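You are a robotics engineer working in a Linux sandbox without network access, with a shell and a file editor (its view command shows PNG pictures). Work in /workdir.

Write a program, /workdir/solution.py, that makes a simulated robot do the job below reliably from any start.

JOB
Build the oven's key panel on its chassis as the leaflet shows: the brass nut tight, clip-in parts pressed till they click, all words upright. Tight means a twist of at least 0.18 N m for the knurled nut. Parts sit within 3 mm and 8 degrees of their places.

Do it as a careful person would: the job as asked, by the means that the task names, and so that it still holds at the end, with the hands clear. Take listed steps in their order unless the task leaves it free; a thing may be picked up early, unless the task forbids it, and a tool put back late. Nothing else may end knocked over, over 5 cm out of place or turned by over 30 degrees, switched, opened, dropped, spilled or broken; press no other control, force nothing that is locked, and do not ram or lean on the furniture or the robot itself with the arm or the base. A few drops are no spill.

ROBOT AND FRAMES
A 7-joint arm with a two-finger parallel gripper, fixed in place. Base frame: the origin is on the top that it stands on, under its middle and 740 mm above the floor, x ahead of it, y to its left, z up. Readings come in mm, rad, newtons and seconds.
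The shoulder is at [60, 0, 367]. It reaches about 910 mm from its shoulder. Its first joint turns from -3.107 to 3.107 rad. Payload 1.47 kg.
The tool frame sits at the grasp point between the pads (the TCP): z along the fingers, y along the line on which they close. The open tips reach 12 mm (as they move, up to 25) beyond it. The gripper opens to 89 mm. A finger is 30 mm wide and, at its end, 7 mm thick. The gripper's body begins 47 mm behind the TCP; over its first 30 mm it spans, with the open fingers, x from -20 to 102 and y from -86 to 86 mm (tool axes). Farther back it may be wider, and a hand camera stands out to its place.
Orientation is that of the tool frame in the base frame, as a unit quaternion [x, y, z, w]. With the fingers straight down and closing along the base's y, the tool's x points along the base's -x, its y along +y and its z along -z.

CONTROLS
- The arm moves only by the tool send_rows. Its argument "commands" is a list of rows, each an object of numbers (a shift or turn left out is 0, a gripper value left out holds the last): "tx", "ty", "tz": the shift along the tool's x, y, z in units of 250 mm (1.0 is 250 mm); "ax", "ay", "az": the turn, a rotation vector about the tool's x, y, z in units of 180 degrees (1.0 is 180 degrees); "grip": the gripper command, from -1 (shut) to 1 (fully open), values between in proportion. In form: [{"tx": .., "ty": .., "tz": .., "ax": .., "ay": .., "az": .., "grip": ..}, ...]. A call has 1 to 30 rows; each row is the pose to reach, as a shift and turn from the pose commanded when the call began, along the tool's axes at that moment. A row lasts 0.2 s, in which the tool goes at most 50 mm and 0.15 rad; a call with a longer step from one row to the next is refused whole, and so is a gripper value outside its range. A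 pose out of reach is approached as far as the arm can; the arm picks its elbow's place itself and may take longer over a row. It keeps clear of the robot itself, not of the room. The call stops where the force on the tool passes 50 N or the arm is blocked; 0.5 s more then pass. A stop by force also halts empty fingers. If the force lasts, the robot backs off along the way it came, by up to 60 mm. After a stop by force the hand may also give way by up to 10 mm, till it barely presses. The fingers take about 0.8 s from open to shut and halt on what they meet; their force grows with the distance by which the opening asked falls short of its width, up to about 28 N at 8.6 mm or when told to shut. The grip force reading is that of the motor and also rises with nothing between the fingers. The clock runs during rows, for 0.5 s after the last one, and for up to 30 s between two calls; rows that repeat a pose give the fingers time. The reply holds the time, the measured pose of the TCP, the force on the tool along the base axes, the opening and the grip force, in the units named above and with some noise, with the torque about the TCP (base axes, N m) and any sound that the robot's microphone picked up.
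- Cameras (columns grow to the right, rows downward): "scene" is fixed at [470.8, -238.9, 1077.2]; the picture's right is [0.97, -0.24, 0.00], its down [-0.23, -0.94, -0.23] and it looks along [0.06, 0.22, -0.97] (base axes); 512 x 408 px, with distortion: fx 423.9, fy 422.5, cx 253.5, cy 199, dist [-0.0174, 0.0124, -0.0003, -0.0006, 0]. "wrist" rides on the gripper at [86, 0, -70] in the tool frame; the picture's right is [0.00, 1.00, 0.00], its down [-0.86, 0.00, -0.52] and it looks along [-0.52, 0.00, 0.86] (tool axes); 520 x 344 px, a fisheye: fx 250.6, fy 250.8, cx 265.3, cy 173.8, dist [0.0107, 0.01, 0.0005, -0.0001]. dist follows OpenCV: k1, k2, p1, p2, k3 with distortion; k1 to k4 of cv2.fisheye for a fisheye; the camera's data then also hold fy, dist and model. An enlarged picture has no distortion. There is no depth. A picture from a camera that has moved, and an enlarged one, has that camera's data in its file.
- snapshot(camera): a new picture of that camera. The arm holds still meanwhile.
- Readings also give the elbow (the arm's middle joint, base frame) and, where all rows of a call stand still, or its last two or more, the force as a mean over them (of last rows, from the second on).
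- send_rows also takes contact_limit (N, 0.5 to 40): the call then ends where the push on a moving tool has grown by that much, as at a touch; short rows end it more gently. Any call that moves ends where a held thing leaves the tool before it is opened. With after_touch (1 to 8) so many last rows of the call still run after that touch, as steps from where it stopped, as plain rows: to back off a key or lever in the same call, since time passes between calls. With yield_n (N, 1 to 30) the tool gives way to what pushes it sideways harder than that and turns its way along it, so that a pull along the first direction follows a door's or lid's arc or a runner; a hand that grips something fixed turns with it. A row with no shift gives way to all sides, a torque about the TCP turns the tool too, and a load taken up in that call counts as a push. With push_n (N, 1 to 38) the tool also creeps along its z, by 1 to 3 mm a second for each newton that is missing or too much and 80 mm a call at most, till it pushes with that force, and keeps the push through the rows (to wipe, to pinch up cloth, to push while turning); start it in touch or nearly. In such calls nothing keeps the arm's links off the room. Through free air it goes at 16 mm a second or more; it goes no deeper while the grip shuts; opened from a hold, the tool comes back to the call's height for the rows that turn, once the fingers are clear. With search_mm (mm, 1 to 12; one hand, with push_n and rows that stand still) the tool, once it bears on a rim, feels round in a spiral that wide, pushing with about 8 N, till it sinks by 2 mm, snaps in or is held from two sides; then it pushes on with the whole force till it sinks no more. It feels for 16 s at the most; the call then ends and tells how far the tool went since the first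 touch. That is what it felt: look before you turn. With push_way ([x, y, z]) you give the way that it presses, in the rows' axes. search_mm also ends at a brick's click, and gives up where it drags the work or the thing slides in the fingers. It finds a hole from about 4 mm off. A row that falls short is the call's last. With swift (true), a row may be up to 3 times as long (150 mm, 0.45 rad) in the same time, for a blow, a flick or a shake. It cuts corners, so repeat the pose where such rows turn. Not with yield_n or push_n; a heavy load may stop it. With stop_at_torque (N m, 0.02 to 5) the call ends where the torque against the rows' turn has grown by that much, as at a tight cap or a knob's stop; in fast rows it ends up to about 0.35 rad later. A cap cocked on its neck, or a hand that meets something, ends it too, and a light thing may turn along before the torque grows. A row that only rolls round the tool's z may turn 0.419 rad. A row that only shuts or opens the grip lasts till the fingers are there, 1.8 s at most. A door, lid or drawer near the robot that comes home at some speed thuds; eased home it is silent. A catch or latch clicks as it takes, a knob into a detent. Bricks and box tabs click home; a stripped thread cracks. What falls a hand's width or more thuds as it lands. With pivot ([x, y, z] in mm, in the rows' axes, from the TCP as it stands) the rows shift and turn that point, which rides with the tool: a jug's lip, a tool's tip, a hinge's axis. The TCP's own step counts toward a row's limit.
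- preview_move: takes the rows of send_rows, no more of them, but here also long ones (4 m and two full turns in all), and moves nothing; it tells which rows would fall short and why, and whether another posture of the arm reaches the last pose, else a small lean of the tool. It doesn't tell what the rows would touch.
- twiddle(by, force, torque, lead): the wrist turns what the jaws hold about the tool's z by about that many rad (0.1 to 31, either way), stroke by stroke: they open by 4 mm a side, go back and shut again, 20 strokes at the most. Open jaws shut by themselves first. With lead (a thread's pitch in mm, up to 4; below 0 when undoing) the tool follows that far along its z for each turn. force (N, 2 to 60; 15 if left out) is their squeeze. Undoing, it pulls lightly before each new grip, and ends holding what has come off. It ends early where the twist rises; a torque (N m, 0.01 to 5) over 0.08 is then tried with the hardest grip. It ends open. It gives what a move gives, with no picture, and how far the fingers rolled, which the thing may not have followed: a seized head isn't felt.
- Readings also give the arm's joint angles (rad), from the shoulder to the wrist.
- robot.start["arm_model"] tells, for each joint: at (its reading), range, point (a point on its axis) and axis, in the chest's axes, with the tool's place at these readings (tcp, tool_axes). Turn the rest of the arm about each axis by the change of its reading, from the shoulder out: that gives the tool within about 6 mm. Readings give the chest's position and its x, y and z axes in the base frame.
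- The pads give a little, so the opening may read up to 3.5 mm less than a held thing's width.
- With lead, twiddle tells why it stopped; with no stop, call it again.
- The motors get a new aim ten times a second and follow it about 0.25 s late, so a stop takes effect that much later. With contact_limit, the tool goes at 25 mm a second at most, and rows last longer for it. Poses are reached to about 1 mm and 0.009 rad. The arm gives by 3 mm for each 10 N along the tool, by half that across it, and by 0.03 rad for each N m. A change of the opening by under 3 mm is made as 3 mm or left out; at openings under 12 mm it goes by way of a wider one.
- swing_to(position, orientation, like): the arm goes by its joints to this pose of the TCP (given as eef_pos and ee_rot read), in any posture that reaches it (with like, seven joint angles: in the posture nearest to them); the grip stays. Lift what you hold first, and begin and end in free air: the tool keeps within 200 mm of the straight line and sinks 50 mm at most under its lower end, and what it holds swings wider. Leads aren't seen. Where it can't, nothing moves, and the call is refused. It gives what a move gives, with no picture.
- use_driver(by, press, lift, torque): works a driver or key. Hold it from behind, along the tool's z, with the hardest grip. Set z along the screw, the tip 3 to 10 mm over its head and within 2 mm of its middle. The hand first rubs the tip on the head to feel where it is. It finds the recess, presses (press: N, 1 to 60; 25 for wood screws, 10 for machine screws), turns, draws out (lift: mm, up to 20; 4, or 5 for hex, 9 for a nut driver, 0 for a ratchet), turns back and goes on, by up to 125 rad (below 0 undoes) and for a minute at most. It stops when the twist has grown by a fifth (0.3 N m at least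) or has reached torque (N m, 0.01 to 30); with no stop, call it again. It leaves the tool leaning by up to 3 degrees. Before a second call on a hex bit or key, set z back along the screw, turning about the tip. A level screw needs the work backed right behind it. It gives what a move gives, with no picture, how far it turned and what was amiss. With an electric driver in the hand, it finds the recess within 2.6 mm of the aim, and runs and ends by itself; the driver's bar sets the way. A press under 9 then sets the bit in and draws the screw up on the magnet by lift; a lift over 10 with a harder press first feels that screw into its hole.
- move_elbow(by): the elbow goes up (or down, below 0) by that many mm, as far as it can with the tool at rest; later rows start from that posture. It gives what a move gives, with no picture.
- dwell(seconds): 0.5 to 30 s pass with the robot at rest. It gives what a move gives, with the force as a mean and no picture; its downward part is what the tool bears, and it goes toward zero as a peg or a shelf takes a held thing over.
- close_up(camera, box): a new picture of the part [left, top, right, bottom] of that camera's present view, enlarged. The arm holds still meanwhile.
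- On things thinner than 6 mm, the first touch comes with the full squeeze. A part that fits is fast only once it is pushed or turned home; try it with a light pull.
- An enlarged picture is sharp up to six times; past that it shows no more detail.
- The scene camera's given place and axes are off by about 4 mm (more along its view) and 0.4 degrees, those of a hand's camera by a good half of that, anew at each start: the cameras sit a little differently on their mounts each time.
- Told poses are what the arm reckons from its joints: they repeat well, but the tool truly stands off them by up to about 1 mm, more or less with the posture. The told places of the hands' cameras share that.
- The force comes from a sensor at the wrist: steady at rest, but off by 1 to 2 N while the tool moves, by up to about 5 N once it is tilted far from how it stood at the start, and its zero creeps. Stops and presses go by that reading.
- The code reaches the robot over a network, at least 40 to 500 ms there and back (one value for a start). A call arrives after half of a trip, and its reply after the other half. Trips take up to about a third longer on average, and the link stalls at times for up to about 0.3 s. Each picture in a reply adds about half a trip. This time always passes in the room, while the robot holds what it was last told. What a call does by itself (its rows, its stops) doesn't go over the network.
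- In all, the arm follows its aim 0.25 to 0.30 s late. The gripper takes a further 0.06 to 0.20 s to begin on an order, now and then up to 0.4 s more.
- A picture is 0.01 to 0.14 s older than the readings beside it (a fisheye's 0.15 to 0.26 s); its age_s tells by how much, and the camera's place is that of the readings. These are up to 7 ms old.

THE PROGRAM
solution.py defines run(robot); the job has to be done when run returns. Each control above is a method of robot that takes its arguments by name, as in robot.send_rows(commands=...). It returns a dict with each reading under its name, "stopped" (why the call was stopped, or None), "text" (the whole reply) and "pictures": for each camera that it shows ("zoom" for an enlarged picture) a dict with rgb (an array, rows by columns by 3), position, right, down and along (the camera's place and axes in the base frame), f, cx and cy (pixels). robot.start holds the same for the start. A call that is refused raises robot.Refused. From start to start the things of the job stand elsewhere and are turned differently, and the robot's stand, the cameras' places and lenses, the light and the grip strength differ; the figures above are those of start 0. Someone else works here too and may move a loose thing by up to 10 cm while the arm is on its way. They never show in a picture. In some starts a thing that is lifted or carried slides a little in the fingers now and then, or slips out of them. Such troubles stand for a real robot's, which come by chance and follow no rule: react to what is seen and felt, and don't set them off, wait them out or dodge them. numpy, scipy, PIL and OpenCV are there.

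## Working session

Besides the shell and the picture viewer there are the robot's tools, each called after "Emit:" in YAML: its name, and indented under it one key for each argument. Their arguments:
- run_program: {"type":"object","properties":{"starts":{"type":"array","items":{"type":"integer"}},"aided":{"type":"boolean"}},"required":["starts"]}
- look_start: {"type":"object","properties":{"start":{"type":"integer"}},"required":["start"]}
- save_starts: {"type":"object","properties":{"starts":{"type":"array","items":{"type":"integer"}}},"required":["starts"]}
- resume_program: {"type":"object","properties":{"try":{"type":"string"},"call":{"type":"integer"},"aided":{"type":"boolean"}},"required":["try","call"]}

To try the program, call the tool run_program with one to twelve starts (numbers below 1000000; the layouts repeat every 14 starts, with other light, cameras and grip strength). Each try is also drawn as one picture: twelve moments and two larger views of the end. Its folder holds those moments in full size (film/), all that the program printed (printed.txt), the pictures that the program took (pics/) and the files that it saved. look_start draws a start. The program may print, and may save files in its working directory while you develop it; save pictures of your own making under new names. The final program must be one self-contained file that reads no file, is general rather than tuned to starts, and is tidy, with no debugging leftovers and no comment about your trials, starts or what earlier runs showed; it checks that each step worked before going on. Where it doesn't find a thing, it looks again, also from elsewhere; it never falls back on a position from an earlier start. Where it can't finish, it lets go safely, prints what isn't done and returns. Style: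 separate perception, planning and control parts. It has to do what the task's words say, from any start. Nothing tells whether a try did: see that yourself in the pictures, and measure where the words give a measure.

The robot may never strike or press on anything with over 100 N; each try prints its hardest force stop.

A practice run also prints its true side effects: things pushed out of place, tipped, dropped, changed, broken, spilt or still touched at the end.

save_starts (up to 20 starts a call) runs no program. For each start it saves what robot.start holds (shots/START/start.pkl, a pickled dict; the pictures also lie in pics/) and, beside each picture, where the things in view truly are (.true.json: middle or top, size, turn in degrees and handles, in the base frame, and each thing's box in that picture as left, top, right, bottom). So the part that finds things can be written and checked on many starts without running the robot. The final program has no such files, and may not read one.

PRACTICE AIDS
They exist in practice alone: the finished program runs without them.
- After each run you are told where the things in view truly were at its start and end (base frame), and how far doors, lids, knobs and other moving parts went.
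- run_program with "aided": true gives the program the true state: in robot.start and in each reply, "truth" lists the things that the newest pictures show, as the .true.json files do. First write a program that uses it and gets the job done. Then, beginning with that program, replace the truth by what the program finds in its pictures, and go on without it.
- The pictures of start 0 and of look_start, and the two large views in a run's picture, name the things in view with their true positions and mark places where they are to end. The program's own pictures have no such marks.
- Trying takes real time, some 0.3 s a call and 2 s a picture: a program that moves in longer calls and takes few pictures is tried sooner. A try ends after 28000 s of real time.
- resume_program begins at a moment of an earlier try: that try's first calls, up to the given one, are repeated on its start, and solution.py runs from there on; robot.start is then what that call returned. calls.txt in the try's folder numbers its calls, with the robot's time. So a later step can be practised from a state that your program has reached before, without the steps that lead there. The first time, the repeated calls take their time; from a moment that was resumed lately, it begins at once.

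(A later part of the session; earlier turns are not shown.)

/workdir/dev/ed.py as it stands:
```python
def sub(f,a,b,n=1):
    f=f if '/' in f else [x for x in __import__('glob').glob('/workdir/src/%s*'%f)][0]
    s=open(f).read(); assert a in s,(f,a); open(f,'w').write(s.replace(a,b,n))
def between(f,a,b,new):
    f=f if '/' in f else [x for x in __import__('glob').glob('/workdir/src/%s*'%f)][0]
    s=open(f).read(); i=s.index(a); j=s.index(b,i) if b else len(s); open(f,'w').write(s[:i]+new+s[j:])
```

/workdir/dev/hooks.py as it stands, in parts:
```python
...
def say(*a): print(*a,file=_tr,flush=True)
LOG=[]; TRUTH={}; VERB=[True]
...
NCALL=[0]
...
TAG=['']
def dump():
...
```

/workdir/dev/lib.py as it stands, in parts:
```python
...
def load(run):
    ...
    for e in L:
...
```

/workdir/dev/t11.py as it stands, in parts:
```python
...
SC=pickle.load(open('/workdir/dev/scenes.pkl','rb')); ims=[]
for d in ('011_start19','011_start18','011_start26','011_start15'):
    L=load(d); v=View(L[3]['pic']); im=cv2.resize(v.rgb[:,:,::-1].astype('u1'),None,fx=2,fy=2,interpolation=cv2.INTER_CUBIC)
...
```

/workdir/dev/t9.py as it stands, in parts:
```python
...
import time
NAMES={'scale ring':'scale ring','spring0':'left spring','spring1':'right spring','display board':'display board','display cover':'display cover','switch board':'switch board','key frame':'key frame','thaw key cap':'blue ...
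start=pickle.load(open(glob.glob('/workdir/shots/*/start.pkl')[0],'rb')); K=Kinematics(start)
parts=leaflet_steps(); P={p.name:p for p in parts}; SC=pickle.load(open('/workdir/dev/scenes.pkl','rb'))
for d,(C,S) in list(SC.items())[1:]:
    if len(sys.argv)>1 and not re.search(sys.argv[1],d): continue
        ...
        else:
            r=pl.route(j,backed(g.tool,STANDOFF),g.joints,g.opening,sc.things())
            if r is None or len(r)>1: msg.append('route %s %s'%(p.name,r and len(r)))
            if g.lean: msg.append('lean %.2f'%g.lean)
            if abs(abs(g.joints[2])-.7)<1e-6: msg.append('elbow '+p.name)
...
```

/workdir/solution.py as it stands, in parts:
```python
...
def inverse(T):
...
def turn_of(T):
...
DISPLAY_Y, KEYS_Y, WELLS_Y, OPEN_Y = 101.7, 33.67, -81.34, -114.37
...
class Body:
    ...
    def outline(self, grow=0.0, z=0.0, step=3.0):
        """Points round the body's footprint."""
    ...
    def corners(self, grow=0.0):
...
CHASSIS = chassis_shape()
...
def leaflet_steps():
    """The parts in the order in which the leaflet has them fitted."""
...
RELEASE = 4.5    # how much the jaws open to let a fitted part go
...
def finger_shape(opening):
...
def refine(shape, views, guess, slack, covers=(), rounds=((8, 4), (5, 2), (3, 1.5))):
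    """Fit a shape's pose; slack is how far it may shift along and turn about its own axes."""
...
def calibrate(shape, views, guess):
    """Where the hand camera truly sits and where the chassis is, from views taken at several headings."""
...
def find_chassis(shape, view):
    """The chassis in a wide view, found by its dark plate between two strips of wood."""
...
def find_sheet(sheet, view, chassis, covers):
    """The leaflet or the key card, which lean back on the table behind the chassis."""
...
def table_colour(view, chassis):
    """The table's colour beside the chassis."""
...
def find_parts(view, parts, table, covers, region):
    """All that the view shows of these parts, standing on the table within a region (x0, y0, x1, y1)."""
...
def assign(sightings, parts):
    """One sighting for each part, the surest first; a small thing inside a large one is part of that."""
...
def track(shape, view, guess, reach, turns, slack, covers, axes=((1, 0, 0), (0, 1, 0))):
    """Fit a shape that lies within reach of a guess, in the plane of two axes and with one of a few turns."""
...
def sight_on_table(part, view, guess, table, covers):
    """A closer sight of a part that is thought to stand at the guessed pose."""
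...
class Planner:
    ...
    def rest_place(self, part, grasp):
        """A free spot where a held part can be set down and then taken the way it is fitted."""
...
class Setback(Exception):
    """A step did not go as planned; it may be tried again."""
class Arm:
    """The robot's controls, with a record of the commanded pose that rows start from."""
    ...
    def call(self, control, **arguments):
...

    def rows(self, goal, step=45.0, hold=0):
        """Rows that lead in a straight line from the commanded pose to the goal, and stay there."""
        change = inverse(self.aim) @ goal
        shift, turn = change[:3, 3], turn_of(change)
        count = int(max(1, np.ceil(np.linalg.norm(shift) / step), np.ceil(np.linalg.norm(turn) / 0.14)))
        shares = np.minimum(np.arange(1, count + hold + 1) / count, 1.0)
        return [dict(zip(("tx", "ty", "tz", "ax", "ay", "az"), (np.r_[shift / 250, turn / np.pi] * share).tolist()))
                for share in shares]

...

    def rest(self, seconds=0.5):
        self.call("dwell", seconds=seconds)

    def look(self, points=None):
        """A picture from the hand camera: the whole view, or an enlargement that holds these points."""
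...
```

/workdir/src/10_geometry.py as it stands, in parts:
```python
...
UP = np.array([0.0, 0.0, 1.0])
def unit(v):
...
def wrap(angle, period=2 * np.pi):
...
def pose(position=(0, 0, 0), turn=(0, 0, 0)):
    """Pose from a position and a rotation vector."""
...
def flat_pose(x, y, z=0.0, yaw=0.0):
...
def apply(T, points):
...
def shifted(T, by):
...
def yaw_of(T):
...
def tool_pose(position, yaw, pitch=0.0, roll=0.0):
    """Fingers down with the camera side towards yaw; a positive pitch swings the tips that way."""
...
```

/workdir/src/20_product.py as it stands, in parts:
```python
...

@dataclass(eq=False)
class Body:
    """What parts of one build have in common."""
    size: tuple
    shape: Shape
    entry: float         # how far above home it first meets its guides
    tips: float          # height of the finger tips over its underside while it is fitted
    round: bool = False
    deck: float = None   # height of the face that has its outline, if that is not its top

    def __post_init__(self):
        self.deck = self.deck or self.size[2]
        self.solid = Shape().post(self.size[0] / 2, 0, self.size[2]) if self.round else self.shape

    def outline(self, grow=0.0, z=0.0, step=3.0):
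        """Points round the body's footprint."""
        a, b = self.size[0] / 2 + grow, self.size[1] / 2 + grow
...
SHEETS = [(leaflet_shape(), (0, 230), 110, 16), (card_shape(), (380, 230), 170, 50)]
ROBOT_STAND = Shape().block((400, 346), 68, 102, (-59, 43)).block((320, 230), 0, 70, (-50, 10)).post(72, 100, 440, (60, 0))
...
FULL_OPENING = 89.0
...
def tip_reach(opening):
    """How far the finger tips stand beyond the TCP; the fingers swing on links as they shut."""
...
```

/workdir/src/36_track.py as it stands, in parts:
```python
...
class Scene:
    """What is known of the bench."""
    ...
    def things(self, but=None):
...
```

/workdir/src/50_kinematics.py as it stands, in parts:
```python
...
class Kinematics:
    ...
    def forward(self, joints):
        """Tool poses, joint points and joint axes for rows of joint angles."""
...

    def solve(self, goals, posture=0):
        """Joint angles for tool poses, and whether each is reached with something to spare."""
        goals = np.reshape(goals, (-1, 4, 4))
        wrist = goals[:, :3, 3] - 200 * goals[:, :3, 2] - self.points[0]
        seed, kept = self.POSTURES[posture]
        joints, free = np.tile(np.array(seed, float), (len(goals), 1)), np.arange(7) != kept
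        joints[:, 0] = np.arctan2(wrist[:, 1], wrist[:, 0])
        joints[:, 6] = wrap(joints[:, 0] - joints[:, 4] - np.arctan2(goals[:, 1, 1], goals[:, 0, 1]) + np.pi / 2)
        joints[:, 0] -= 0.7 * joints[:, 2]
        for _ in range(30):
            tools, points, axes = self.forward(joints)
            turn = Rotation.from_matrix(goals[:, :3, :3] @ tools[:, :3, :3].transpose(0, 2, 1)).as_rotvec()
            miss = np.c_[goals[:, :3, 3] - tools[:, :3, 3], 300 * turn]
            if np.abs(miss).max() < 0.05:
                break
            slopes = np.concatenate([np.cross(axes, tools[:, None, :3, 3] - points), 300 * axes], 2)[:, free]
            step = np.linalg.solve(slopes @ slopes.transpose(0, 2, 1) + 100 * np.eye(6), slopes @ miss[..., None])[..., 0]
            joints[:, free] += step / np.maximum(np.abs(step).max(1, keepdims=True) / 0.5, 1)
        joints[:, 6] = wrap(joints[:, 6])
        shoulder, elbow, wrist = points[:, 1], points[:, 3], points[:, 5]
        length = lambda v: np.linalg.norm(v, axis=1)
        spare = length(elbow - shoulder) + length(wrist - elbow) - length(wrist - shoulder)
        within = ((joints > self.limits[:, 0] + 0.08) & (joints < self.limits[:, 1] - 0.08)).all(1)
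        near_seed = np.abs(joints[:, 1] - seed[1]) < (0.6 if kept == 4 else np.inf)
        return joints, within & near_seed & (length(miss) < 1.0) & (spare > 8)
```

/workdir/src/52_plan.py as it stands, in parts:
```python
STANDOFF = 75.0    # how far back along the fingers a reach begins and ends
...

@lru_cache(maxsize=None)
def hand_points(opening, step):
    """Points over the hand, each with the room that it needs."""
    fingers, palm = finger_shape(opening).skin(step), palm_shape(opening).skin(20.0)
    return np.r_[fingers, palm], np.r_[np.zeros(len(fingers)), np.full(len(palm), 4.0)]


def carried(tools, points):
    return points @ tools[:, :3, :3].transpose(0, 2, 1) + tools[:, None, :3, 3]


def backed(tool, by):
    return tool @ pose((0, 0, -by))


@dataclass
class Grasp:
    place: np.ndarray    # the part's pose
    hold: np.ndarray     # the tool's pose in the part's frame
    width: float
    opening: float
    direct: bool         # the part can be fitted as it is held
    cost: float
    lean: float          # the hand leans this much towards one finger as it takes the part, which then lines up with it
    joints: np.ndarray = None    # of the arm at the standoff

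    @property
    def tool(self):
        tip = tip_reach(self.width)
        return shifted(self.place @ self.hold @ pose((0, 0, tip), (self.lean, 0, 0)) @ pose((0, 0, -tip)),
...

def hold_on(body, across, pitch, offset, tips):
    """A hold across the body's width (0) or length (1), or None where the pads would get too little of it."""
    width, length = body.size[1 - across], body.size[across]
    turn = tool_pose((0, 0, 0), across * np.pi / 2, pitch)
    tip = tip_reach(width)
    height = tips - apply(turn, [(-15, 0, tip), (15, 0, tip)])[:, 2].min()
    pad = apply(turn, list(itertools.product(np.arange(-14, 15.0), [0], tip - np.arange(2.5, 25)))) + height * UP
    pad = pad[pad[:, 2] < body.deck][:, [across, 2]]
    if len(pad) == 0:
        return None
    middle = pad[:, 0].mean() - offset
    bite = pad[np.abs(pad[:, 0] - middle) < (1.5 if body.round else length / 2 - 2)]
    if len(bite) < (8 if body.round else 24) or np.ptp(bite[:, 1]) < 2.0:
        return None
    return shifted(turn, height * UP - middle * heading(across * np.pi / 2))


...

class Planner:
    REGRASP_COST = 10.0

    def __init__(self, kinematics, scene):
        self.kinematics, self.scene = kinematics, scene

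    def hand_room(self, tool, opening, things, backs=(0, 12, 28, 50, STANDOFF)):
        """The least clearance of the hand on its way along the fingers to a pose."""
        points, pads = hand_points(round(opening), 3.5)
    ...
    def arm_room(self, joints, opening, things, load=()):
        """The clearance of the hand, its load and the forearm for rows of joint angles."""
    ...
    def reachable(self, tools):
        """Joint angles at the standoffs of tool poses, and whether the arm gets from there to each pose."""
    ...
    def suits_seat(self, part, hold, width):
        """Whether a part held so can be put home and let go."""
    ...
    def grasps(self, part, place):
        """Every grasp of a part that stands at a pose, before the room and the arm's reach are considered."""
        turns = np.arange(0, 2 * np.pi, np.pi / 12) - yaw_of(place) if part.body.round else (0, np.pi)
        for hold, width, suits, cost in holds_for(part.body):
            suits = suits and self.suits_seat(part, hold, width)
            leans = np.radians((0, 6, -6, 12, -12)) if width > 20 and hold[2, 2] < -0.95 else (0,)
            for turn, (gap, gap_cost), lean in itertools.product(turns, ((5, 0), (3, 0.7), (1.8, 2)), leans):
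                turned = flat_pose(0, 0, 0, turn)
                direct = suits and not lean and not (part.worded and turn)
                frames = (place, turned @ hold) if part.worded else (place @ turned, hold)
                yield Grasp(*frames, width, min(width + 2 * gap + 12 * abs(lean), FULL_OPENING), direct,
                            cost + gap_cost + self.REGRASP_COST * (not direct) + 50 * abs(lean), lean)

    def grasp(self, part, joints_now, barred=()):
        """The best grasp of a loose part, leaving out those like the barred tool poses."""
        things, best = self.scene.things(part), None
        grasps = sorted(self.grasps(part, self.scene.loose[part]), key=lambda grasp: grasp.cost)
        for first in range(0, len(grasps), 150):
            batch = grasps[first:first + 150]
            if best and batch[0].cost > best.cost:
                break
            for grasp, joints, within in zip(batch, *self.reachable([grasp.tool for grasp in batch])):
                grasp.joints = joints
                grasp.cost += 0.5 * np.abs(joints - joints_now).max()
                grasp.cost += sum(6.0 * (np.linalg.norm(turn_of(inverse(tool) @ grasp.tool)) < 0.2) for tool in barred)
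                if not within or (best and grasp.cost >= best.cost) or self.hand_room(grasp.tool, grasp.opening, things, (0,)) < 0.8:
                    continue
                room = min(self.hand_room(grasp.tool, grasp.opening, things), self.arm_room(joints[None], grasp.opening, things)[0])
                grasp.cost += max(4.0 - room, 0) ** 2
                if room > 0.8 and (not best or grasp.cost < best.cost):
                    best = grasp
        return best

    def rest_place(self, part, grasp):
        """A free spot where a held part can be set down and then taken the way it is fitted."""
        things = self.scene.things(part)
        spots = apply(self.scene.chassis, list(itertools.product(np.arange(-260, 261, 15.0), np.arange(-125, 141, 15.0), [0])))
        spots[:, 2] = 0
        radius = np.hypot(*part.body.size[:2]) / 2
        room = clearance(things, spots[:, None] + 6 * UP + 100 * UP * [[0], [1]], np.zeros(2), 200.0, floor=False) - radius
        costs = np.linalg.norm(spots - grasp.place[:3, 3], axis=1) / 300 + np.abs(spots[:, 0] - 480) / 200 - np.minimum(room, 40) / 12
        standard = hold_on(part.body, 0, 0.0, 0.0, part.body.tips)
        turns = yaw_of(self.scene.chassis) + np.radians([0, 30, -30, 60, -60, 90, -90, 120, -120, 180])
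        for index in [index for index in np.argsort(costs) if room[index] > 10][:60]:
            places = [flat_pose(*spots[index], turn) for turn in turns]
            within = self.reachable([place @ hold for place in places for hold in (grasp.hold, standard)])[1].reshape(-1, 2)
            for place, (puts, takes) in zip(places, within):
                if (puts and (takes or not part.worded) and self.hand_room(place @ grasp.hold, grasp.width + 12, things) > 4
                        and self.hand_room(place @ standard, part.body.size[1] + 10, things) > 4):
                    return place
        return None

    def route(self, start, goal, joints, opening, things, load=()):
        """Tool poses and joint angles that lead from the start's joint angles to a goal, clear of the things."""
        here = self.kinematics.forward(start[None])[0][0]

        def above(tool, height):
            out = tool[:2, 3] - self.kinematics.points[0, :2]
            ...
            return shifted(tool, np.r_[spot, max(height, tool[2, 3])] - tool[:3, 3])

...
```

```bash
cd /workdir && cat > dev/t12.py <<'E'
s=open('/workdir/dev/t9.py').read(); exec(s[:s.index('for d,(C,S)')])
for d,name in (('011_start19','display board'),('011_start18','switch board')):
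    C,S=SC[d]; A=load(d)[0]['all']; sc=Scene(C,None,[(ROBOT_STAND,np.eye(4))]+[(s[0],T) for s,T in zip(SHEETS,S)])
    for k,v in A.items(): sc.loose[P[NAMES[k]]]=flat_pose(*v['centre'][:2],0,np.radians(v['yaw']))
    pl=Planner(K,sc); p=P[name]; seen={}; print(d,name,sc.loose[p][:2,3],np.degrees(yaw_of(sc.loose[p])),apply(S[0],[(-210,0,0),(-210,298,0)]))
    for g in sorted(pl.grasps(p,sc.loose[p]),key=lambda g:g.cost):
        key=(round(np.degrees(np.arctan2(g.tool[1,1],g.tool[0,1]))+90),round(np.degrees(np.arcsin(g.hold[2,0]))))
        if key in seen or g.lean or key[1] in (15,35,-12): continue
        seen[key]=1; j,ok=pl.reachable([g.tool]); print(key,[round(float(pl.hand_room(g.tool,g.opening,[t]))) for t in sc.things(p)[1:3]],j[0].round(1),ok,[round(float(pl.arm_room(j,g.opening,[t])[0])) for t in sc.things(p)[1:3]])
E
python3 dev/t12.py
```

```text
011_start19 display board [180. 237.] -34.00000000000001 [[256.89 213.77   3.88]
 [238.1  360.34 262.67]]
(-34, 0) [-17, 6] [ 1.1 -0.1  0.   3.   0.   0.2  1.7] [ True] [10, 12]
(146, 0) [-17, 6] [ 1.1 -0.1  0.   3.   0.   0.2 -1.4] [ True] [10, 12]
(56, 0) [0, -15] [ 1.1 -0.   0.   3.   0.   0.2  0.1] [ True] [12, -15]
(236, 0) [-16, 8] [ 0.5  0.4  0.8  2.5  2.5 -0.4  0.9] [ True] [12, 12]
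(-34, -20) [-7, -6] [ 0.9 -0.   0.   2.9  0.9  0.5  0.7] [ True] [12, 10]
(146, -20) [-19, 6] [ 1.3  0.   0.   2.8 -0.7  0.5 -0.6] [ True] [7, 12]
(-34, 25) [-18, 6] [ 1.4  0.1  0.   2.8 -0.7  0.6  2.7] [ True] [7, 12]
(146, 25) [-3, -8] [-0.4  0.8  1.2  2.4  2.5 -0.6  1.9] [ True] [12, 10]
(56, -20) [8, -47] [1.1 0.2 0.  2.6 0.1 0.7 0.1] [ True] [12, -47]
(236, -20) [-21, 8] [ 1.9  0.1 -0.7  3.2 -0.  -0.5 -2.9] [False] [-40, 12]
(56, 25) [-19, 5] [ 1.9  0.4 -0.7  3.3 -0.1 -0.9  0.5] [False] [-58, 12]
(236, 25) [2, -24] [ 0.4  0.9  0.8  2.   2.5 -1.1  0.7] [ True] [12, -53]
(-34, 55) [-11, 5] [ 2.6  0.7 -0.7  2.4 -0.2  1.   2.6] [ True] [12, 12]
(146, 55) [5, -21] [-0.5  0.7  0.7  2.5  0.4  0.8 -2.6] [ True] [12, 12]
(56, 55) [-56, 7] [ 4.   1.4 -0.7  3.4 -0.4 -0.6  2.8] [False] [-76, 12]
(236, 55) [7, -54] [ 0.4  1.   0.7  1.8 -0.4  1.6 -2.7] [ True] [12, -90]
011_start18 switch board [177. 184.] -130.0 [[296.97 248.72   2.26]
 [300.01 397.43 260.48]]
(230, 0) [-19, 7] [ 0.2  0.3  1.   2.7  2.5 -0.4  0.9] [ True] [-2, 12]
(50, 0) [-17, 7] [ 0.2  0.3  1.   2.7  2.5 -0.4 -2.2] [ True] [-2, 12]
(-40, 0) [-19, 8] [ 0.3  0.3  0.9  2.7  2.5 -0.4 -0.7] [ True] [-6, 12]
(140, 0) [-19, 8] [ 0.3  0.3  0.9  2.7  2.5 -0.4  2.5] [ True] [-6, 12]
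(230, -20) [-26, 7] [ 1.9  0.1 -0.7  3.4  0.1 -0.6 -2.9] [False] [-86, 12]
(50, -20) [-7, 7] [1.  0.1 0.  2.8 0.1 0.7 0.1] [ True] [10, 12]
(230, 25) [-4, 6] [ 0.3  0.8  0.9  2.2  2.5 -1.   0.8] [ True] [12, 12]
(50, 25) [-20, 6] [ 2.   0.7 -0.7  3.4 -0.2 -1.2  0.7] [False] [-92, 12]
(-40, -20) [-21, 8] [ 0.8 -0.1  0.   3.   0.9  0.4  0.6] [ True] [7, 12]
(140, -20) [-21, 8] [ 1.3 -0.1  0.   3.  -0.7  0.5 -0.5] [ True] [-15, 12]
(-40, 25) [-21, 8] [ 1.5  0.5  0.1  2.5  2.5 -0.6 -0.2] [ True] [-16, 12]
(140, 25) [-18, 8] [-0.6  0.8  1.2  2.6  2.5 -0.5  1.8] [ True] [11, 12]
(230, 55) [6, -42] [ 0.3  0.9  0.7  2.  -0.4  1.5 -2.7] [ True] [12, -49]
(50, 55) [-66, 6] [ 4.   0.9 -0.7  3.2 -1.3  0.1 -2.5] [False] [-86, 12]
(-40, 55) [-21, 7] [ 2.6  0.7 -0.7  2.5 -0.1  0.9  2.6] [ True] [-18, 12]
(140, 55) [3, 7] [-0.7  0.6  0.7  2.6  0.3  0.8 -2.7] [ True] [12, 12]
```

```bash
cd /workdir && python3 - <<'E'
exec(open('/workdir/dev/ed.py').read())
between('50','    def solve(self','        for _ in range(30)','''    def solve(self, goals, posture=0):
        """Joint angles for tool poses in one of the postures, and whether each is reached with something to spare."""
        goals = np.reshape(goals, (-1, 4, 4))
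        wrist = goals[:, :3, 3] - 200 * goals[:, :3, 2] - self.points[0]
        seed, kept = self.POSTURES[posture]
        joints = np.tile(np.array(seed, float), (len(goals), 1))
        azimuth = np.arctan2(wrist[:, 1], wrist[:, 0])
        joints[:, 0] = azimuth - 0.7 * joints[:, 2]
        joints[:, 6] = wrap(azimuth - joints[:, 4] - np.arctan2(goals[:, 1, 1], goals[:, 0, 1]) + np.pi / 2)
        joints, within = self.follow(goals, joints, kept)
        return joints, within & (np.abs(joints[:, 1] - seed[1]) < (0.6 if kept == 4 else 1.6))

    def follow(self, goals, joints, kept=None):
        """Like solve, but from given joint angles."""
        joints, free = joints.copy(), np.arange(7) != kept
''')
between('50','        near_seed =',None,'''        return joints, within & (length(miss) < 1.0) & (spare > 8)
''')
between('52','@dataclass\nclass Grasp','def hold_on','''@dataclass
class Grasp:
    place: np.ndarray            # the part's pose
    hold: np.ndarray             # the tool's pose in the part's frame
    widths: tuple                # the least and the most that the shut jaws may read
    opening: float
    direct: bool                 # the part can be fitted as it is held
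    cost: float
    joints: np.ndarray = None    # of the arm at the standoff

    @property
    def tool(self):
        return self.place @ self.hold


''')
between('52','@lru_cache(maxsize=None)\ndef holds_for','class Planner','''@lru_cache(maxsize=None)
def holds_for(body):
    """The ways to hold a body: (hold, least and most width between the pads, whether it suits the fitting, cost)."""
    holds = []
    heights = sorted({body.tips, 2.0, max(body.deck - 5.5, 2.0)})
    for across, pitch, offset, tips in itertools.product(
            (0,) if body.round else (0, 1), (0, 15, 25, 35, 45, 55, -12, -20), (0, -4, 4, -8, 8, -12, 12, -16, 16), heights):
        width, hold = body.size[1 - across], hold_on(body, across, np.radians(pitch), offset, tips)
        if hold is None or width > FULL_OPENING - 4:
            continue
        suits = across == 0 and pitch == 0 and abs(offset) <= 4 and tips >= body.tips
        cost = 0.3 * abs(offset) + abs(pitch) / 12 + 0.5 * across + (0.4 * (tips - body.tips) if suits else 0.15 * tips)
        holds.append((hold, (width, width), suits, cost))
        if offset == 0 and tips == 2.0 and width > 20:
            holds += [(*askew, False, cost + extra) for *askew, extra in askew_holds(body, hold, width)]
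    return holds


def askew_holds(body, hold, width):
    """For tight corners: the hand leans towards one finger, or is turned against the part's sides."""
    tip = tip_reach(width)
    for lean, twist in itertools.product(np.radians((0, 7, -7)), np.radians((0,) if body.round else (0, 15, -15, 30, -30))):
        span = (width + 30 * abs(np.sin(twist))) / np.cos(twist) + 12 * abs(lean)
        if (lean or twist) and span < FULL_OPENING - 4 and (span * abs(np.sin(twist)) + 30 < max(body.size[:2]) or not twist):
            leaning = shifted(hold @ pose((0, 0, tip), (lean, 0, 0)) @ pose((0, 0, -tip)), abs(lean) * (span / 2 + 10) * UP)
            yield flat_pose(0, 0, 0, twist) @ leaning, (width, span), 40 * abs(lean) + 12 * abs(twist)


''')
between('52','        for hold, width, suits, cost in holds_for','    def grasp(self','''        for hold, widths, suits, cost in holds_for(part.body):
            suits = suits and self.suits_seat(part, hold, widths[0])
            for turn, (gap, gap_cost) in itertools.product(turns, ((5, 0), (3, 0.7), (1.8, 2))):
                turned = flat_pose(0, 0, 0, turn)
                direct = suits and not (part.worded and turn)
                frames = (place, turned @ hold) if part.worded else (place @ turned, hold)
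                yield Grasp(*frames, widths, min(widths[1] + 2 * gap, FULL_OPENING), direct,
                            cost + gap_cost + self.REGRASP_COST * (not direct))

''')
sub('52','grasp.width + 12','grasp.widths[1] + 10')
between('52','    def route(self',None,'''    def raised(self, joints):
        """Joint angles for a few places above the tool, drawn more and more towards the middle of the arm's reach."""
        tool = self.kinematics.forward(joints[None])[0][0]
        out = np.r_[tool[:2, 3] - self.kinematics.points[0, :2], 0]
        goals = [shifted(tool, up * UP + unit(out) * np.clip(470 - np.linalg.norm(out), -by, by))
                 for up, by in ((60, 0), (90, 50), (130, 110), (220, 200))]
        found, within = self.kinematics.follow(np.array(goals), np.tile(joints, (len(goals), 1)))
        return [[]] + [[angles] for angles in found[within]]

    def route(self, start, goal, opening, things, load=()):
        """Rows of joint angles that lead from the start to the goal, clear of the things."""
        middle = list(self.kinematics.solve(tool_pose(apply(self.scene.chassis, (0, -60, 280)), 0.0))[0])
        ways = [first + between + last for between in ([], middle) for first in self.raised(start) for last in self.raised(goal)]
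        best = (-6.0, None)
        for way in sorted(ways, key=len):
            ends = np.array([start, *way, goal])
            path = np.concatenate([np.linspace(a, b, int(np.abs(b - a).max() / 0.06) + 2) for a, b in zip(ends, ends[1:])])
            room = self.arm_room(path, opening, things, load)
            spare = room.min() - min(room[0], room[-1], 10.0)
            if spare > best[0]:
                best = (spare, ends[1:])
            if spare > -1.0:
                break
        return best[1]
''')
sub('/workdir/dev/t9.py','backed(g.tool,STANDOFF),g.joints','g.joints')
sub('/workdir/dev/t9.py',"if g.lean: msg.append('lean %.2f'%g.lean)","if g.widths[0]!=g.widths[1]: msg.append('askew %s'%np.array(g.widths))")
E
python3 dev/t9.py | sed 's/-START key//; s/-STOP key//'
```

```text
Traceback (most recent call last):
  File "/workdir/dev/t9.py", line 16, in <module>
    r=pl.route(j,g.joints,g.opening,sc.things())
  File "/workdir/src/52_plan.py", line 197, in route
    ways = [first + between + last for between in ([], middle) for first in self.raised(start) for last in self.raised(goal)]
                                                                            ~~~~~~~~~~~^^^^^^^
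  File "/workdir/src/52_plan.py", line 191, in raised
    found, within = self.kinematics.follow(np.array(goals), np.tile(joints, (len(goals), 1)))
                    ~~~~~~~~~~~~~~~~~~~~~~^^^^^^^^^^^^^^^^^^^^^^^^^^^^^^^^^^^^^^^^^^^^^^^^^^^
  File "/workdir/src/50_kinematics.py", line 59, in follow
    step = np.linalg.solve(slopes @ slopes.transpose(0, 2, 1) + 100 * np.eye(6), slopes @ miss[..., None])[..., 0]
                           ~~~~~~~~~~~~~~~~~~~~~~~~~~~~~~~~~~~^~~~~~~~~~~~~~~~~
ValueError: operands could not be broadcast together with shapes (4,7,7) (6,6) 
```

```bash
cd /workdir && sed -i 's/100 \* np.eye(6), slopes/100 * np.eye(free.sum()), slopes/' src/50_kinematics.py && python3 dev/t9.py | sed 's/-START key//; s/-STOP key//'
```

```text
start14 4s Traceback (most recent call last):
  File "/workdir/dev/t9.py", line 17, in <module>
    if r is None or len(r)>1: msg.append('route %s %s'%(p.name,r and len(r)))
                                                               ^^^^^^^^^^^^
ValueError: The truth value of an array with more than one element is ambiguous. Use a.any() or a.all()
```

```bash
cd /workdir && sed -i 's/r and len(r)))/None if r is None else len(r)))/' dev/t9.py && python3 dev/t9.py | sed 's/-START key//; s/-STOP key//'
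```

```text
start14 4s 
start15 7s route display cover 2; 
start16 5s display board[D c11 p0 room 1.2]; black cap[D c10 p0 room 1.1]; ; 
start18 3s askew [47.  56.7]; switch board[R c17 p25 room 4.3]; askew [58.   59.47]; key frame[R c17 p0 room 4.1]; ; 
start19 4s route display board None; askew [66.   77.83]; display board[R c20 p-12 room 8.0]; 
start20 3s ; 
start21 2s 
start22 2s ; 
start23 2s yellow cap[D c6 p0 room 2.0]
start25 3s ; 
start26 8s elbow beeper; beeper[R c16 p55 room 5.0]; askew [58.   84.29]; key frame[R c19 p-20 room 4.8]; 
start27 3s 
```

```bash
cd /workdir && python3 - <<'E'
exec(open('/workdir/dev/ed.py').read())
between('70','    def rows(self','    def rest(','''    def rows(self, goals, step, hold):
        """Rows that lead in straight lines from the commanded pose through the goals, and stay at the last."""
        poses, here = [], self.aim
        for goal in goals:
            change = inverse(here) @ goal
            shift, turn = change[:3, 3], turn_of(change)
            count = int(max(1, np.ceil(np.linalg.norm(shift) / step), np.ceil(np.linalg.norm(turn) / 0.14)))
            poses += [inverse(self.aim) @ here @ pose(shift * k / count, turn * k / count) for k in range(1, count + 1)]
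            here = goal
        return [dict(zip(("tx", "ty", "tz", "ax", "ay", "az"), np.r_[T[:3, 3] / 250, turn_of(T) / np.pi].tolist()))
                for T in poses + poses[-1:] * hold]

    def move(self, *goals, opening=None, step=45.0, hold=0, **options):
        """Go through the goals, or stay; returns whether the call ran to its end."""
        goals = goals or (self.aim,)
        rows = self.rows(goals, step, hold)
        while len(rows) > 30:
            step *= 1.3
            rows = self.rows(goals, step, hold)
        if opening is not None:
            rows = [dict(row, grip=float(np.clip(2 * opening / FULL_OPENING - 1, -1, 1))) for row in rows]
        reply = self.call("send_rows", commands=rows, **options)
        arrived = not reply["stopped"] and "out of reach" not in reply["text"]
        on_aim = np.linalg.norm(self.tool[:3, 3] - goals[-1][:3, 3]) < 2.0
        self.aim = goals[-1] if arrived and on_aim and "push_n" not in options else self.tool
        return arrived

    def swing(self, joints):
        goal = self.kinematics.forward(joints[None])[0][0]
        reply = self.call("swing_to", position=goal[:3, 3].tolist(), like=joints.tolist(),
                          orientation=Rotation.from_matrix(goal[:3, :3]).as_quat().tolist())
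        self.aim = self.tool if reply["stopped"] else goal
        if reply["stopped"]:
            raise Setback(f"the arm was stopped on its way: {reply['stopped']}")

''')
sub('70','''    @property
    def force(self):''','''    @property
    def joints(self):
        return np.array(self.reading["joint angles"])

    @property
    def hand(self):
        """The hand as a cover in its own camera's view."""
        return [(finger_shape(self.opening), self.tool)]

    @property
    def force(self):''')
sub('70','''    def rest(self''','''    def camera_at(self, position, yaw, pitch):
        """The tool pose that puts the hand camera at a place; the angles are in degrees."""
        turn = tool_pose((0, 0, 0), np.radians(yaw), np.radians(pitch))
        return shifted(turn, np.array(position) - apply(turn, self.mount[:3, 3]))

    def rest(self''')
E
cat > src/72_survey.py <<'E'


class Surveyor:
    """Moves the hand camera about and keeps the scene up to date."""

    def __init__(self, arm, parts):
        self.arm, self.parts = arm, parts
        self.scene = self.planner = None

    def travel(self, joints, held=None, hold=None):
        """Swing to joint angles by a way that is clear of all that is known."""
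        load = apply(inverse(hold), held.body.outline(0.0, 0.0, 8.0)) if held else ()
        way = self.planner.route(self.arm.joints, joints, self.arm.opening, self.scene.things(held), load)
        if way is None:
            raise Setback("no clear way was found")
        for stop in way:
            self.arm.swing(stop)

    def go(self, tool):
        """Take the empty hand to a pose and let it settle; returns whether it can get there."""
        joints, within = self.arm.kinematics.solve(tool)
        if not within[0] or (self.planner and self.planner.arm_room(joints, self.arm.opening, self.scene.things())[0] < 8):
            return False
        self.travel(joints[0]) if self.planner else self.arm.swing(joints[0])
        self.arm.rest()
        return True

    def find_bench(self):
        """Find the chassis and the two sheets from high above, and calibrate the hand camera on the chassis."""
        arm = self.arm
        arm.move(shifted(arm.aim, 80 * UP), opening=FULL_OPENING)
        for x, y in ((600, -20), (560, 180), (560, -220), (700, 0)):
            if self.go(arm.camera_at((x, y, 480), 0, 12)):
                overview = arm.look()
                chassis = find_chassis(CHASSIS, overview)
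                if chassis.score * chassis.seen > 0.35:
                    break
        else:
            raise Setback("the chassis was not found")
        self.go(arm.camera_at(apply(chassis.pose, (100, 60, 425)), np.degrees(yaw_of(chassis.pose)) + 90, 35))
        behind = arm.look()
        self.scene = Scene(chassis.pose, table_colour(overview, chassis.pose), self.fixtures(behind, chassis.pose))
        self.planner = Planner(arm.kinematics, self.scene)
        views = []
        for yaw, y in ((90, 50), (150, 0), (0, 90), (-90, -60), (0, -90)):
            if self.go(chassis.pose @ tool_pose((0, y, 90), np.radians(yaw))):
                views.append(arm.look(apply(chassis.pose, [(x, np.clip(y + by, -135, 135), 0) for x in (-50, 50) for by in (-70, 70)])))
        arm.correction, fit = calibrate(CHASSIS, views, chassis.pose)
        behind.pose = behind.told @ arm.correction
        self.scene.chassis, self.scene.fixtures = fit.pose, self.fixtures(behind, fit.pose)

    @staticmethod
    def fixtures(view, chassis):
        return [(ROBOT_STAND, np.eye(4))] + [(sheet[0], find_sheet(sheet, view, chassis, []).pose) for sheet in SHEETS]

    def scan(self, region, parts):
        """Sightings of parts in an enlargement of a region (x0, y0, x1, y1) of the table."""
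        x0, y0, x1, y1 = region
        view = self.arm.look(np.array([(x, y, 0) for x in (x0, x1) for y in (y0, y1)]))
        covers = [(CHASSIS, self.scene.chassis)] + self.scene.fixtures + self.arm.hand
        return find_parts(view, parts, self.scene.table, covers, (x0 - 40, y0 - 40, x1 + 40, y1 + 40))

    def survey(self):
        """Look the whole table over for the parts that are not fitted yet."""
        wanted = [part for part in self.parts if part not in self.scene.fitted]
        y, sightings = self.scene.chassis[1, 3], []
        self.arm.move(opening=FULL_OPENING)
        for camera_x, x0, x1, pitch in ((330, 60, 340, 0), (420, 270, 550, 15), (640, 480, 760, 15), (800, 690, 970, 20)):
            if self.go(self.arm.camera_at((camera_x, y, 450), 0, pitch)):
                sightings += self.scan((x0, y - 270, x1, y + 30), wanted) + self.scan((x0, y - 10, x1, y + 290), wanted)
        self.scene.loose = {part: sighting.pose for part, sighting in assign(sightings, wanted).items()}

    def look_for(self, part):
        """Find a part again that is not where it was: first round that spot, then all over the table."""
        last = self.scene.loose.pop(part, None)
        if last is not None:
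            x, y = last[:2, 3]
            self.arm.move(opening=FULL_OPENING)
            if self.go(self.arm.camera_at((np.clip(x + 60, 330, 800), y, 420), 0, 18 if x > 300 else 0)):
                wanted = [part, *self.scene.loose]
                found = assign(self.scan((x - 130, y - 130, x + 130, y + 130), wanted), wanted)
                if part in found and found[part].quality > 0.4:
                    self.scene.loose[part] = found[part].pose
                    return
        self.survey()
        if part not in self.scene.loose:
            raise Setback("it was not found")
E
cat > src/74_fit.py <<'E'


class Fitter:
    """Takes the parts one by one and fits them."""

    NEAR = 27.0     # how far short of a grasp the hand stops for a look
    HOVER = 9.0     # how far above its guides a part is held for a look

    def __init__(self, arm, surveyor):
        self.arm, self.surveyor, self.scene, self.planner = arm, surveyor, surveyor.scene, surveyor.planner

    def sight(self, part, guess):
        view = self.arm.look(apply(guess, part.body.corners(14)))
        return sight_on_table(part, view, guess, self.scene.table, self.scene.things(part) + self.arm.hand)

    def take(self, part):
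        """Pick a part off the table and return how it is held."""
        arm, scene, barred = self.arm, self.scene, []
        for _ in range(8):
            if part not in scene.loose:
                self.surveyor.look_for(part)
            grasp = self.planner.grasp(part, arm.joints, barred)
            if grasp is None:
                raise Setback("no way to take it was found")
            say('grasp',part.name,'direct',grasp.direct,'cost %.1f'%grasp.cost,'open',grasp.opening,grasp.joints)
            if grasp.opening < arm.opening - 3:
                arm.move(opening=grasp.opening)
            self.surveyor.travel(grasp.joints)
            arm.move(backed(grasp.tool, self.NEAR), opening=grasp.opening, hold=2)
            TAG[0]='near '+part.name
            sighting = self.sight(part, scene.loose[part])
            say('  sight q %.2f'%sighting.quality,sighting.legible,sighting.pose[:2,3]-scene.loose[part][:2,3],'%.1f'%np.degrees(wrap(yaw_of(sighting.pose)-yaw_of(scene.loose[part]))))
            if sighting.quality < 0.3:
                arm.move(backed(grasp.tool, STANDOFF))
                self.surveyor.look_for(part)
                continue
            scene.loose[part] = sighting.pose
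            planned, grasp = grasp, self.planner.grasp(part, arm.joints, barred)
            if grasp is None or np.linalg.norm(turn_of(inverse(planned.tool) @ grasp.tool)) > 0.3:
                arm.move(backed(planned.tool, STANDOFF))
                continue
            arm.move(backed(grasp.tool, self.NEAR), opening=grasp.opening)
            if arm.move(grasp.tool, step=5, contact_limit=5):
                arm.move(opening=0)
                if grasp.widths[0] - 4 < arm.opening < grasp.widths[1] + 1.5:
                    TAG[0]='shut '+part.name
                    held = self.sight(part, grasp.place)
                    say('  shut q %.2f'%held.quality,held.legible,(inverse(grasp.hold)@inverse(inverse(held.pose)@arm.tool)@np.eye(4))[:3,3]*0,(inverse(held.pose)@arm.tool)[:3,3]-grasp.hold[:3,3],np.degrees(turn_of(inverse(grasp.hold)@inverse(held.pose)@arm.tool)))
                    grasp.hold = inverse(held.pose) @ arm.tool
                    arm.move(shifted(arm.aim, 15 * UP), shifted(backed(arm.aim, STANDOFF - 10), 15 * UP), step=25)
                    del scene.loose[part]
                    return grasp
                arm.move(opening=grasp.opening)
            barred.append(grasp.tool)
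            arm.move(backed(arm.aim, STANDOFF))
        raise Setback("it could not be taken")

    def set_down(self, part, grasp):
        """Put a held part on a free spot of the table."""
        arm, place = self.arm, self.planner.rest_place(part, grasp)
        if place is None:
            raise Setback("no free spot was found to set it down")
        tool = place @ grasp.hold
        self.surveyor.travel(self.planner.reachable([tool])[0][0], part, grasp.hold)
        arm.move(shifted(tool, 22 * UP))
        arm.move(shifted(tool, -1.5 * UP), step=2.5, contact_limit=3)
        arm.move(opening=min(grasp.widths[1] + 9, FULL_OPENING))
        arm.move(backed(arm.aim, STANDOFF))
        self.scene.loose[part] = place

    def line_up(self, part, grasp):
        """Hold a part over its place and return the tool pose that brings it home."""
        arm, scene, seat = self.arm, self.scene, self.scene.seat(part)
        self.surveyor.travel(self.planner.reachable([seat @ grasp.hold])[0][0], part, grasp.hold)
        arm.move(shifted(seat, (part.body.entry + self.HOVER) * UP) @ grasp.hold, hold=2)
        held = arm.tool @ inverse(grasp.hold)
        TAG[0]='hover '+part.name
        view = arm.look(np.r_[apply(held, part.body.corners(6)), apply(seat, part.body.corners(22))])
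        LOG[-1].update(held=held,chassis=scene.chassis,fitted={p.name:T for p,T in scene.fitted.items()})
        fit = refine(part.body.shape, [view], held, (0.5, 0.5, 0.3, 0.004, 0.008, 0.004), arm.hand)
        wide = track(part.body.shape, view, held, 8, [(0, turn, 0) for turn in np.radians((-8, -4, 0, 4, 8))],
                     (2, 0.5, 2, 0.004, 0.05, 0.004), arm.hand, (held[:3, 0], held[:3, 2]))
        for f in (fit,wide): say('  hand %.2f %.2f'%(f.score,f.seen),(inverse(held)@f.pose)[:3,3],np.degrees(turn_of(inverse(held)@f.pose)))
        if wide.score > 1.25 * fit.score:
            fit = wide
        grasp.hold = inverse(fit.pose) @ arm.tool
        covers = [(other.body.solid, place) for other, place in scene.fitted.items()] + [(part.body.solid, fit.pose)] + arm.hand
        if 'cap' in part.name:
            frame = [other for other in scene.fitted if other.name == 'key frame'][0]
            host = scene.fitted[frame]
            base = refine(frame.body.shape, [view], host, (0.7, 0.7, 0.1, 0.001, 0.001, 0.004), [c for c in covers if c[0] is not frame.body.solid])
        else:
            host = scene.chassis
            base = refine(CHASSIS, [view], host, (0.7, 0.7, 0.1, 0.001, 0.001, 0.001), covers)
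        if 'cap' in part.name:
            seat = host @ flat_pose(part.seat[0], part.seat[1] - KEYS_Y, part.seat[2])
        home = base.pose @ inverse(host) @ seat
        say('  base %.2f %.2f'%(base.score,base.seen),home[:3,3]-seat[:3,3])
        return home

    def fit(self, part):
        grasp = self.take(part)
        while not grasp.direct:
            self.set_down(part, grasp)
            grasp = self.take(part)
        home = self.line_up(part, grasp)
        self.insert(part, grasp, home)
E
cat > dev/e7.py <<'E'
def height(self,home,hold): return (self.arm.tool@inverse(hold))[:3,3]-home[:3,3]
def insert(self,part,grasp,home):
    arm=self.arm; tool=home@grasp.hold
    H=lambda tag: say('  >>',tag,height(self,home,grasp.hold),np.degrees(turn_of(inverse(tool)@arm.tool)),arm.force,arm.heard.strip())
    above=shifted(tool,(part.body.entry+3)*UP)
    arm.move(above,hold=1); H('above')
    for _ in range(2):
        miss=(above-arm.tool)[:3,3]*(1,1,0)
        if np.linalg.norm(miss)<0.25: break
        arm.move(shifted(arm.aim,miss),hold=1); H('trim')
    arm.heard=''
    arm.move(shifted(arm.aim,-(part.body.entry+3+12)*UP),step=1.5,contact_limit=4); H('touch')
    if part.name=='knurled nut':
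        for k in range(3):
            r=arm.call('twiddle',by=12.0,force=15,torque=0.25,lead=1.0); arm.aim=arm.tool; H('twiddle')
            if 'twist' in r['text'] or 'tight' in r['text']: break
    else:
        for f in (6,12,18,25,32) if part.clips else (4,8):
            arm.move(hold=6,push_n=f); H('push %d'%f)
            if 'click' in arm.heard: break
        arm.move(hold=4,push_n=2); H('ease')
    self.scene.fitted[part]=shifted(home,(0,0,height(self,home,grasp.hold)[2]))
    arm.move(opening=grasp.widths[0]+RELEASE); H('open')
    arm.move(backed(arm.aim,30),step=15,hold=1); TAG[0]='done '+part.name
    v=arm.look(apply(home,part.body.corners(22))); g=self.scene.fitted[part]
    f=refine(part.body.shape,[v],g,(.7,.7,.7,.01,.01,.01),self.scene.things(part)+arm.hand)
    say('  done %.2f %.2f'%(f.score,f.seen),(inverse(home)@f.pose)[:3,3],np.degrees(turn_of(inverse(home)@f.pose)))
    arm.move(backed(arm.aim,STANDOFF-30))
Fitter.insert=insert
def save(arm,sv,k):
    s=sv.scene; pickle.dump(dict(chassis=s.chassis,table=s.table,fix=[T for _,T in s.fixtures],loose={p.name:T for p,T in s.loose.items()},fitted={p.name:T for p,T in s.fitted.items()},corr=arm.correction,start=START[0],n=NCALL[0]),open('state%d.pkl'%k,'wb')); say('== state',k,'call',NCALL[0])
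START=[None]
def run(robot):
    parts=leaflet_steps(); P={p.name:p for p in parts}
    if RESUME:
        d=pickle.load(open(RESUME,'rb')); now=robot.start; robot.start=d['start']; START[0]=d['start']; arm=Arm(robot); arm.reading=now; arm.aim=arm.tool; arm.correction=d['corr']; NCALL[0]=d['n']
        sv=Surveyor(arm,parts); sv.scene=Scene(d['chassis'],d['table'],list(zip([ROBOT_STAND]+[s[0] for s in SHEETS],d['fix'])),{P[k]:T for k,T in d['loose'].items()},{P[k]:T for k,T in d['fitted'].items()}); sv.planner=Planner(arm.kinematics,sv.scene)
    else:
        START[0]=dict(robot.start); arm=Arm(robot); sv=Surveyor(arm,parts)
    try:
        if not RESUME:
            TAG[0]='bench'; sv.find_bench(); say('corr',arm.correction[:3,3],np.degrees(turn_of(arm.correction)),'chassis',sv.scene.chassis[:3,3],np.degrees(turn_of(sv.scene.chassis)))
            TAG[0]='tile'; sv.survey(); say('missing',[p.name for p in parts if p not in sv.scene.loose])
        f=Fitter(arm,sv)
        for k,p in enumerate(parts[:LAST]):
            if p not in sv.scene.fitted: save(arm,sv,k); f.fit(p)
        save(arm,sv,LAST)
    finally: dump()
E
cat > mk.sh <<'E'
#!/bin/bash
# mk.sh EXPERIMENT [RESUME_STATE] [LAST]
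cd /workdir; cat src/*.py dev/hooks.py dev/$1.py > solution.py; echo "RESUME='$2'; LAST=${3:-19}" >> solution.py; python3 -m py_compile solution.py
E
chmod +x mk.sh; ./mk.sh e7 "" 7
```

```text
(no output)
```

Emit:
run_program:
  starts: [14]

```text
start 14: the program ran to its end; ended at 496 s after 230 calls; force stops 0; side effects: none; picture: runs/013_start14/film.png
truly, at the start (base frame, mm): scale ring middle [666.0, -140.0, 4.0], turned -133.0 degrees; coil spring middle [357.0, 104.0, 7.0], turned -128.0 degrees; coil spring middle [382.0, -185.0, 7.0], turned 143.0 degrees; display board middle [437.0, 72.0, 8.0], turned 54.0 degrees; display cover middle [278.0, 84.0, 10.0], turned 118.0 degrees; switch board middle [224.0, -107.0, 6.0], turned 50.0 degrees; key frame middle [359.0, -79.0, 9.0], turned 104.0 degrees; thaw key cap middle [649.0, -8.0, 8.0], turned -150.0 degrees; power key cap middle [627.0, 183.0, 8.0], turned 52.0 degrees; timer key cap middle [784.0, 49.0, 8.0], turned -6.0 degrees; minus key cap middle [717.0, 50.0, 8.0], turned 141.0 degrees; plate key cap middle [437.0, -48.0, 8.0], turned -118.0 degrees; plus key cap middle [471.0, -68.0, 8.0], turned -94.0 degrees; round beeper middle [465.0, 4.0, 7.0], turned -56.0 degrees; knurled nut middle [774.0, -69.0, 5.0], turned -44.0 degrees; timer knob middle [748.0, 166.0, 11.0], turned -39.0 degrees
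truly, at the end (base frame, mm): scale ring middle [550.0, -27.0, 28.0], turned -148.0 degrees; coil spring middle [538.0, -101.0, 31.0], turned -55.0 degrees; coil spring middle [563.0, -101.0, 31.0], turned 143.0 degrees; display board middle [550.0, 115.0, 32.0], turned 0.0 degrees; display cover middle [278.0, 84.0, 10.0], turned 118.0 degrees; switch board middle [550.0, 47.0, 30.0], turned -180.0 degrees; key frame middle [359.0, -79.0, 9.0], turned 104.0 degrees; thaw key cap middle [649.0, -8.0, 8.0], turned -150.0 degrees; power key cap middle [627.0, 183.0, 8.0], turned 52.0 degrees; timer key cap middle [784.0, 49.0, 8.0], turned -6.0 degrees; minus key cap middle [717.0, 50.0, 8.0], turned 141.0 degrees; plate key cap middle [437.0, -48.0, 8.0], turned -118.0 degrees; plus key cap middle [471.0, -68.0, 8.0], turned -94.0 degrees; round beeper middle [516.0, -1.0, 32.0], turned -57.0 degrees; knurled nut middle [550.0, -27.0, 37.0], turned 72.0 degrees; timer knob middle [748.0, 166.0, 11.0], turned -39.0 degrees
```

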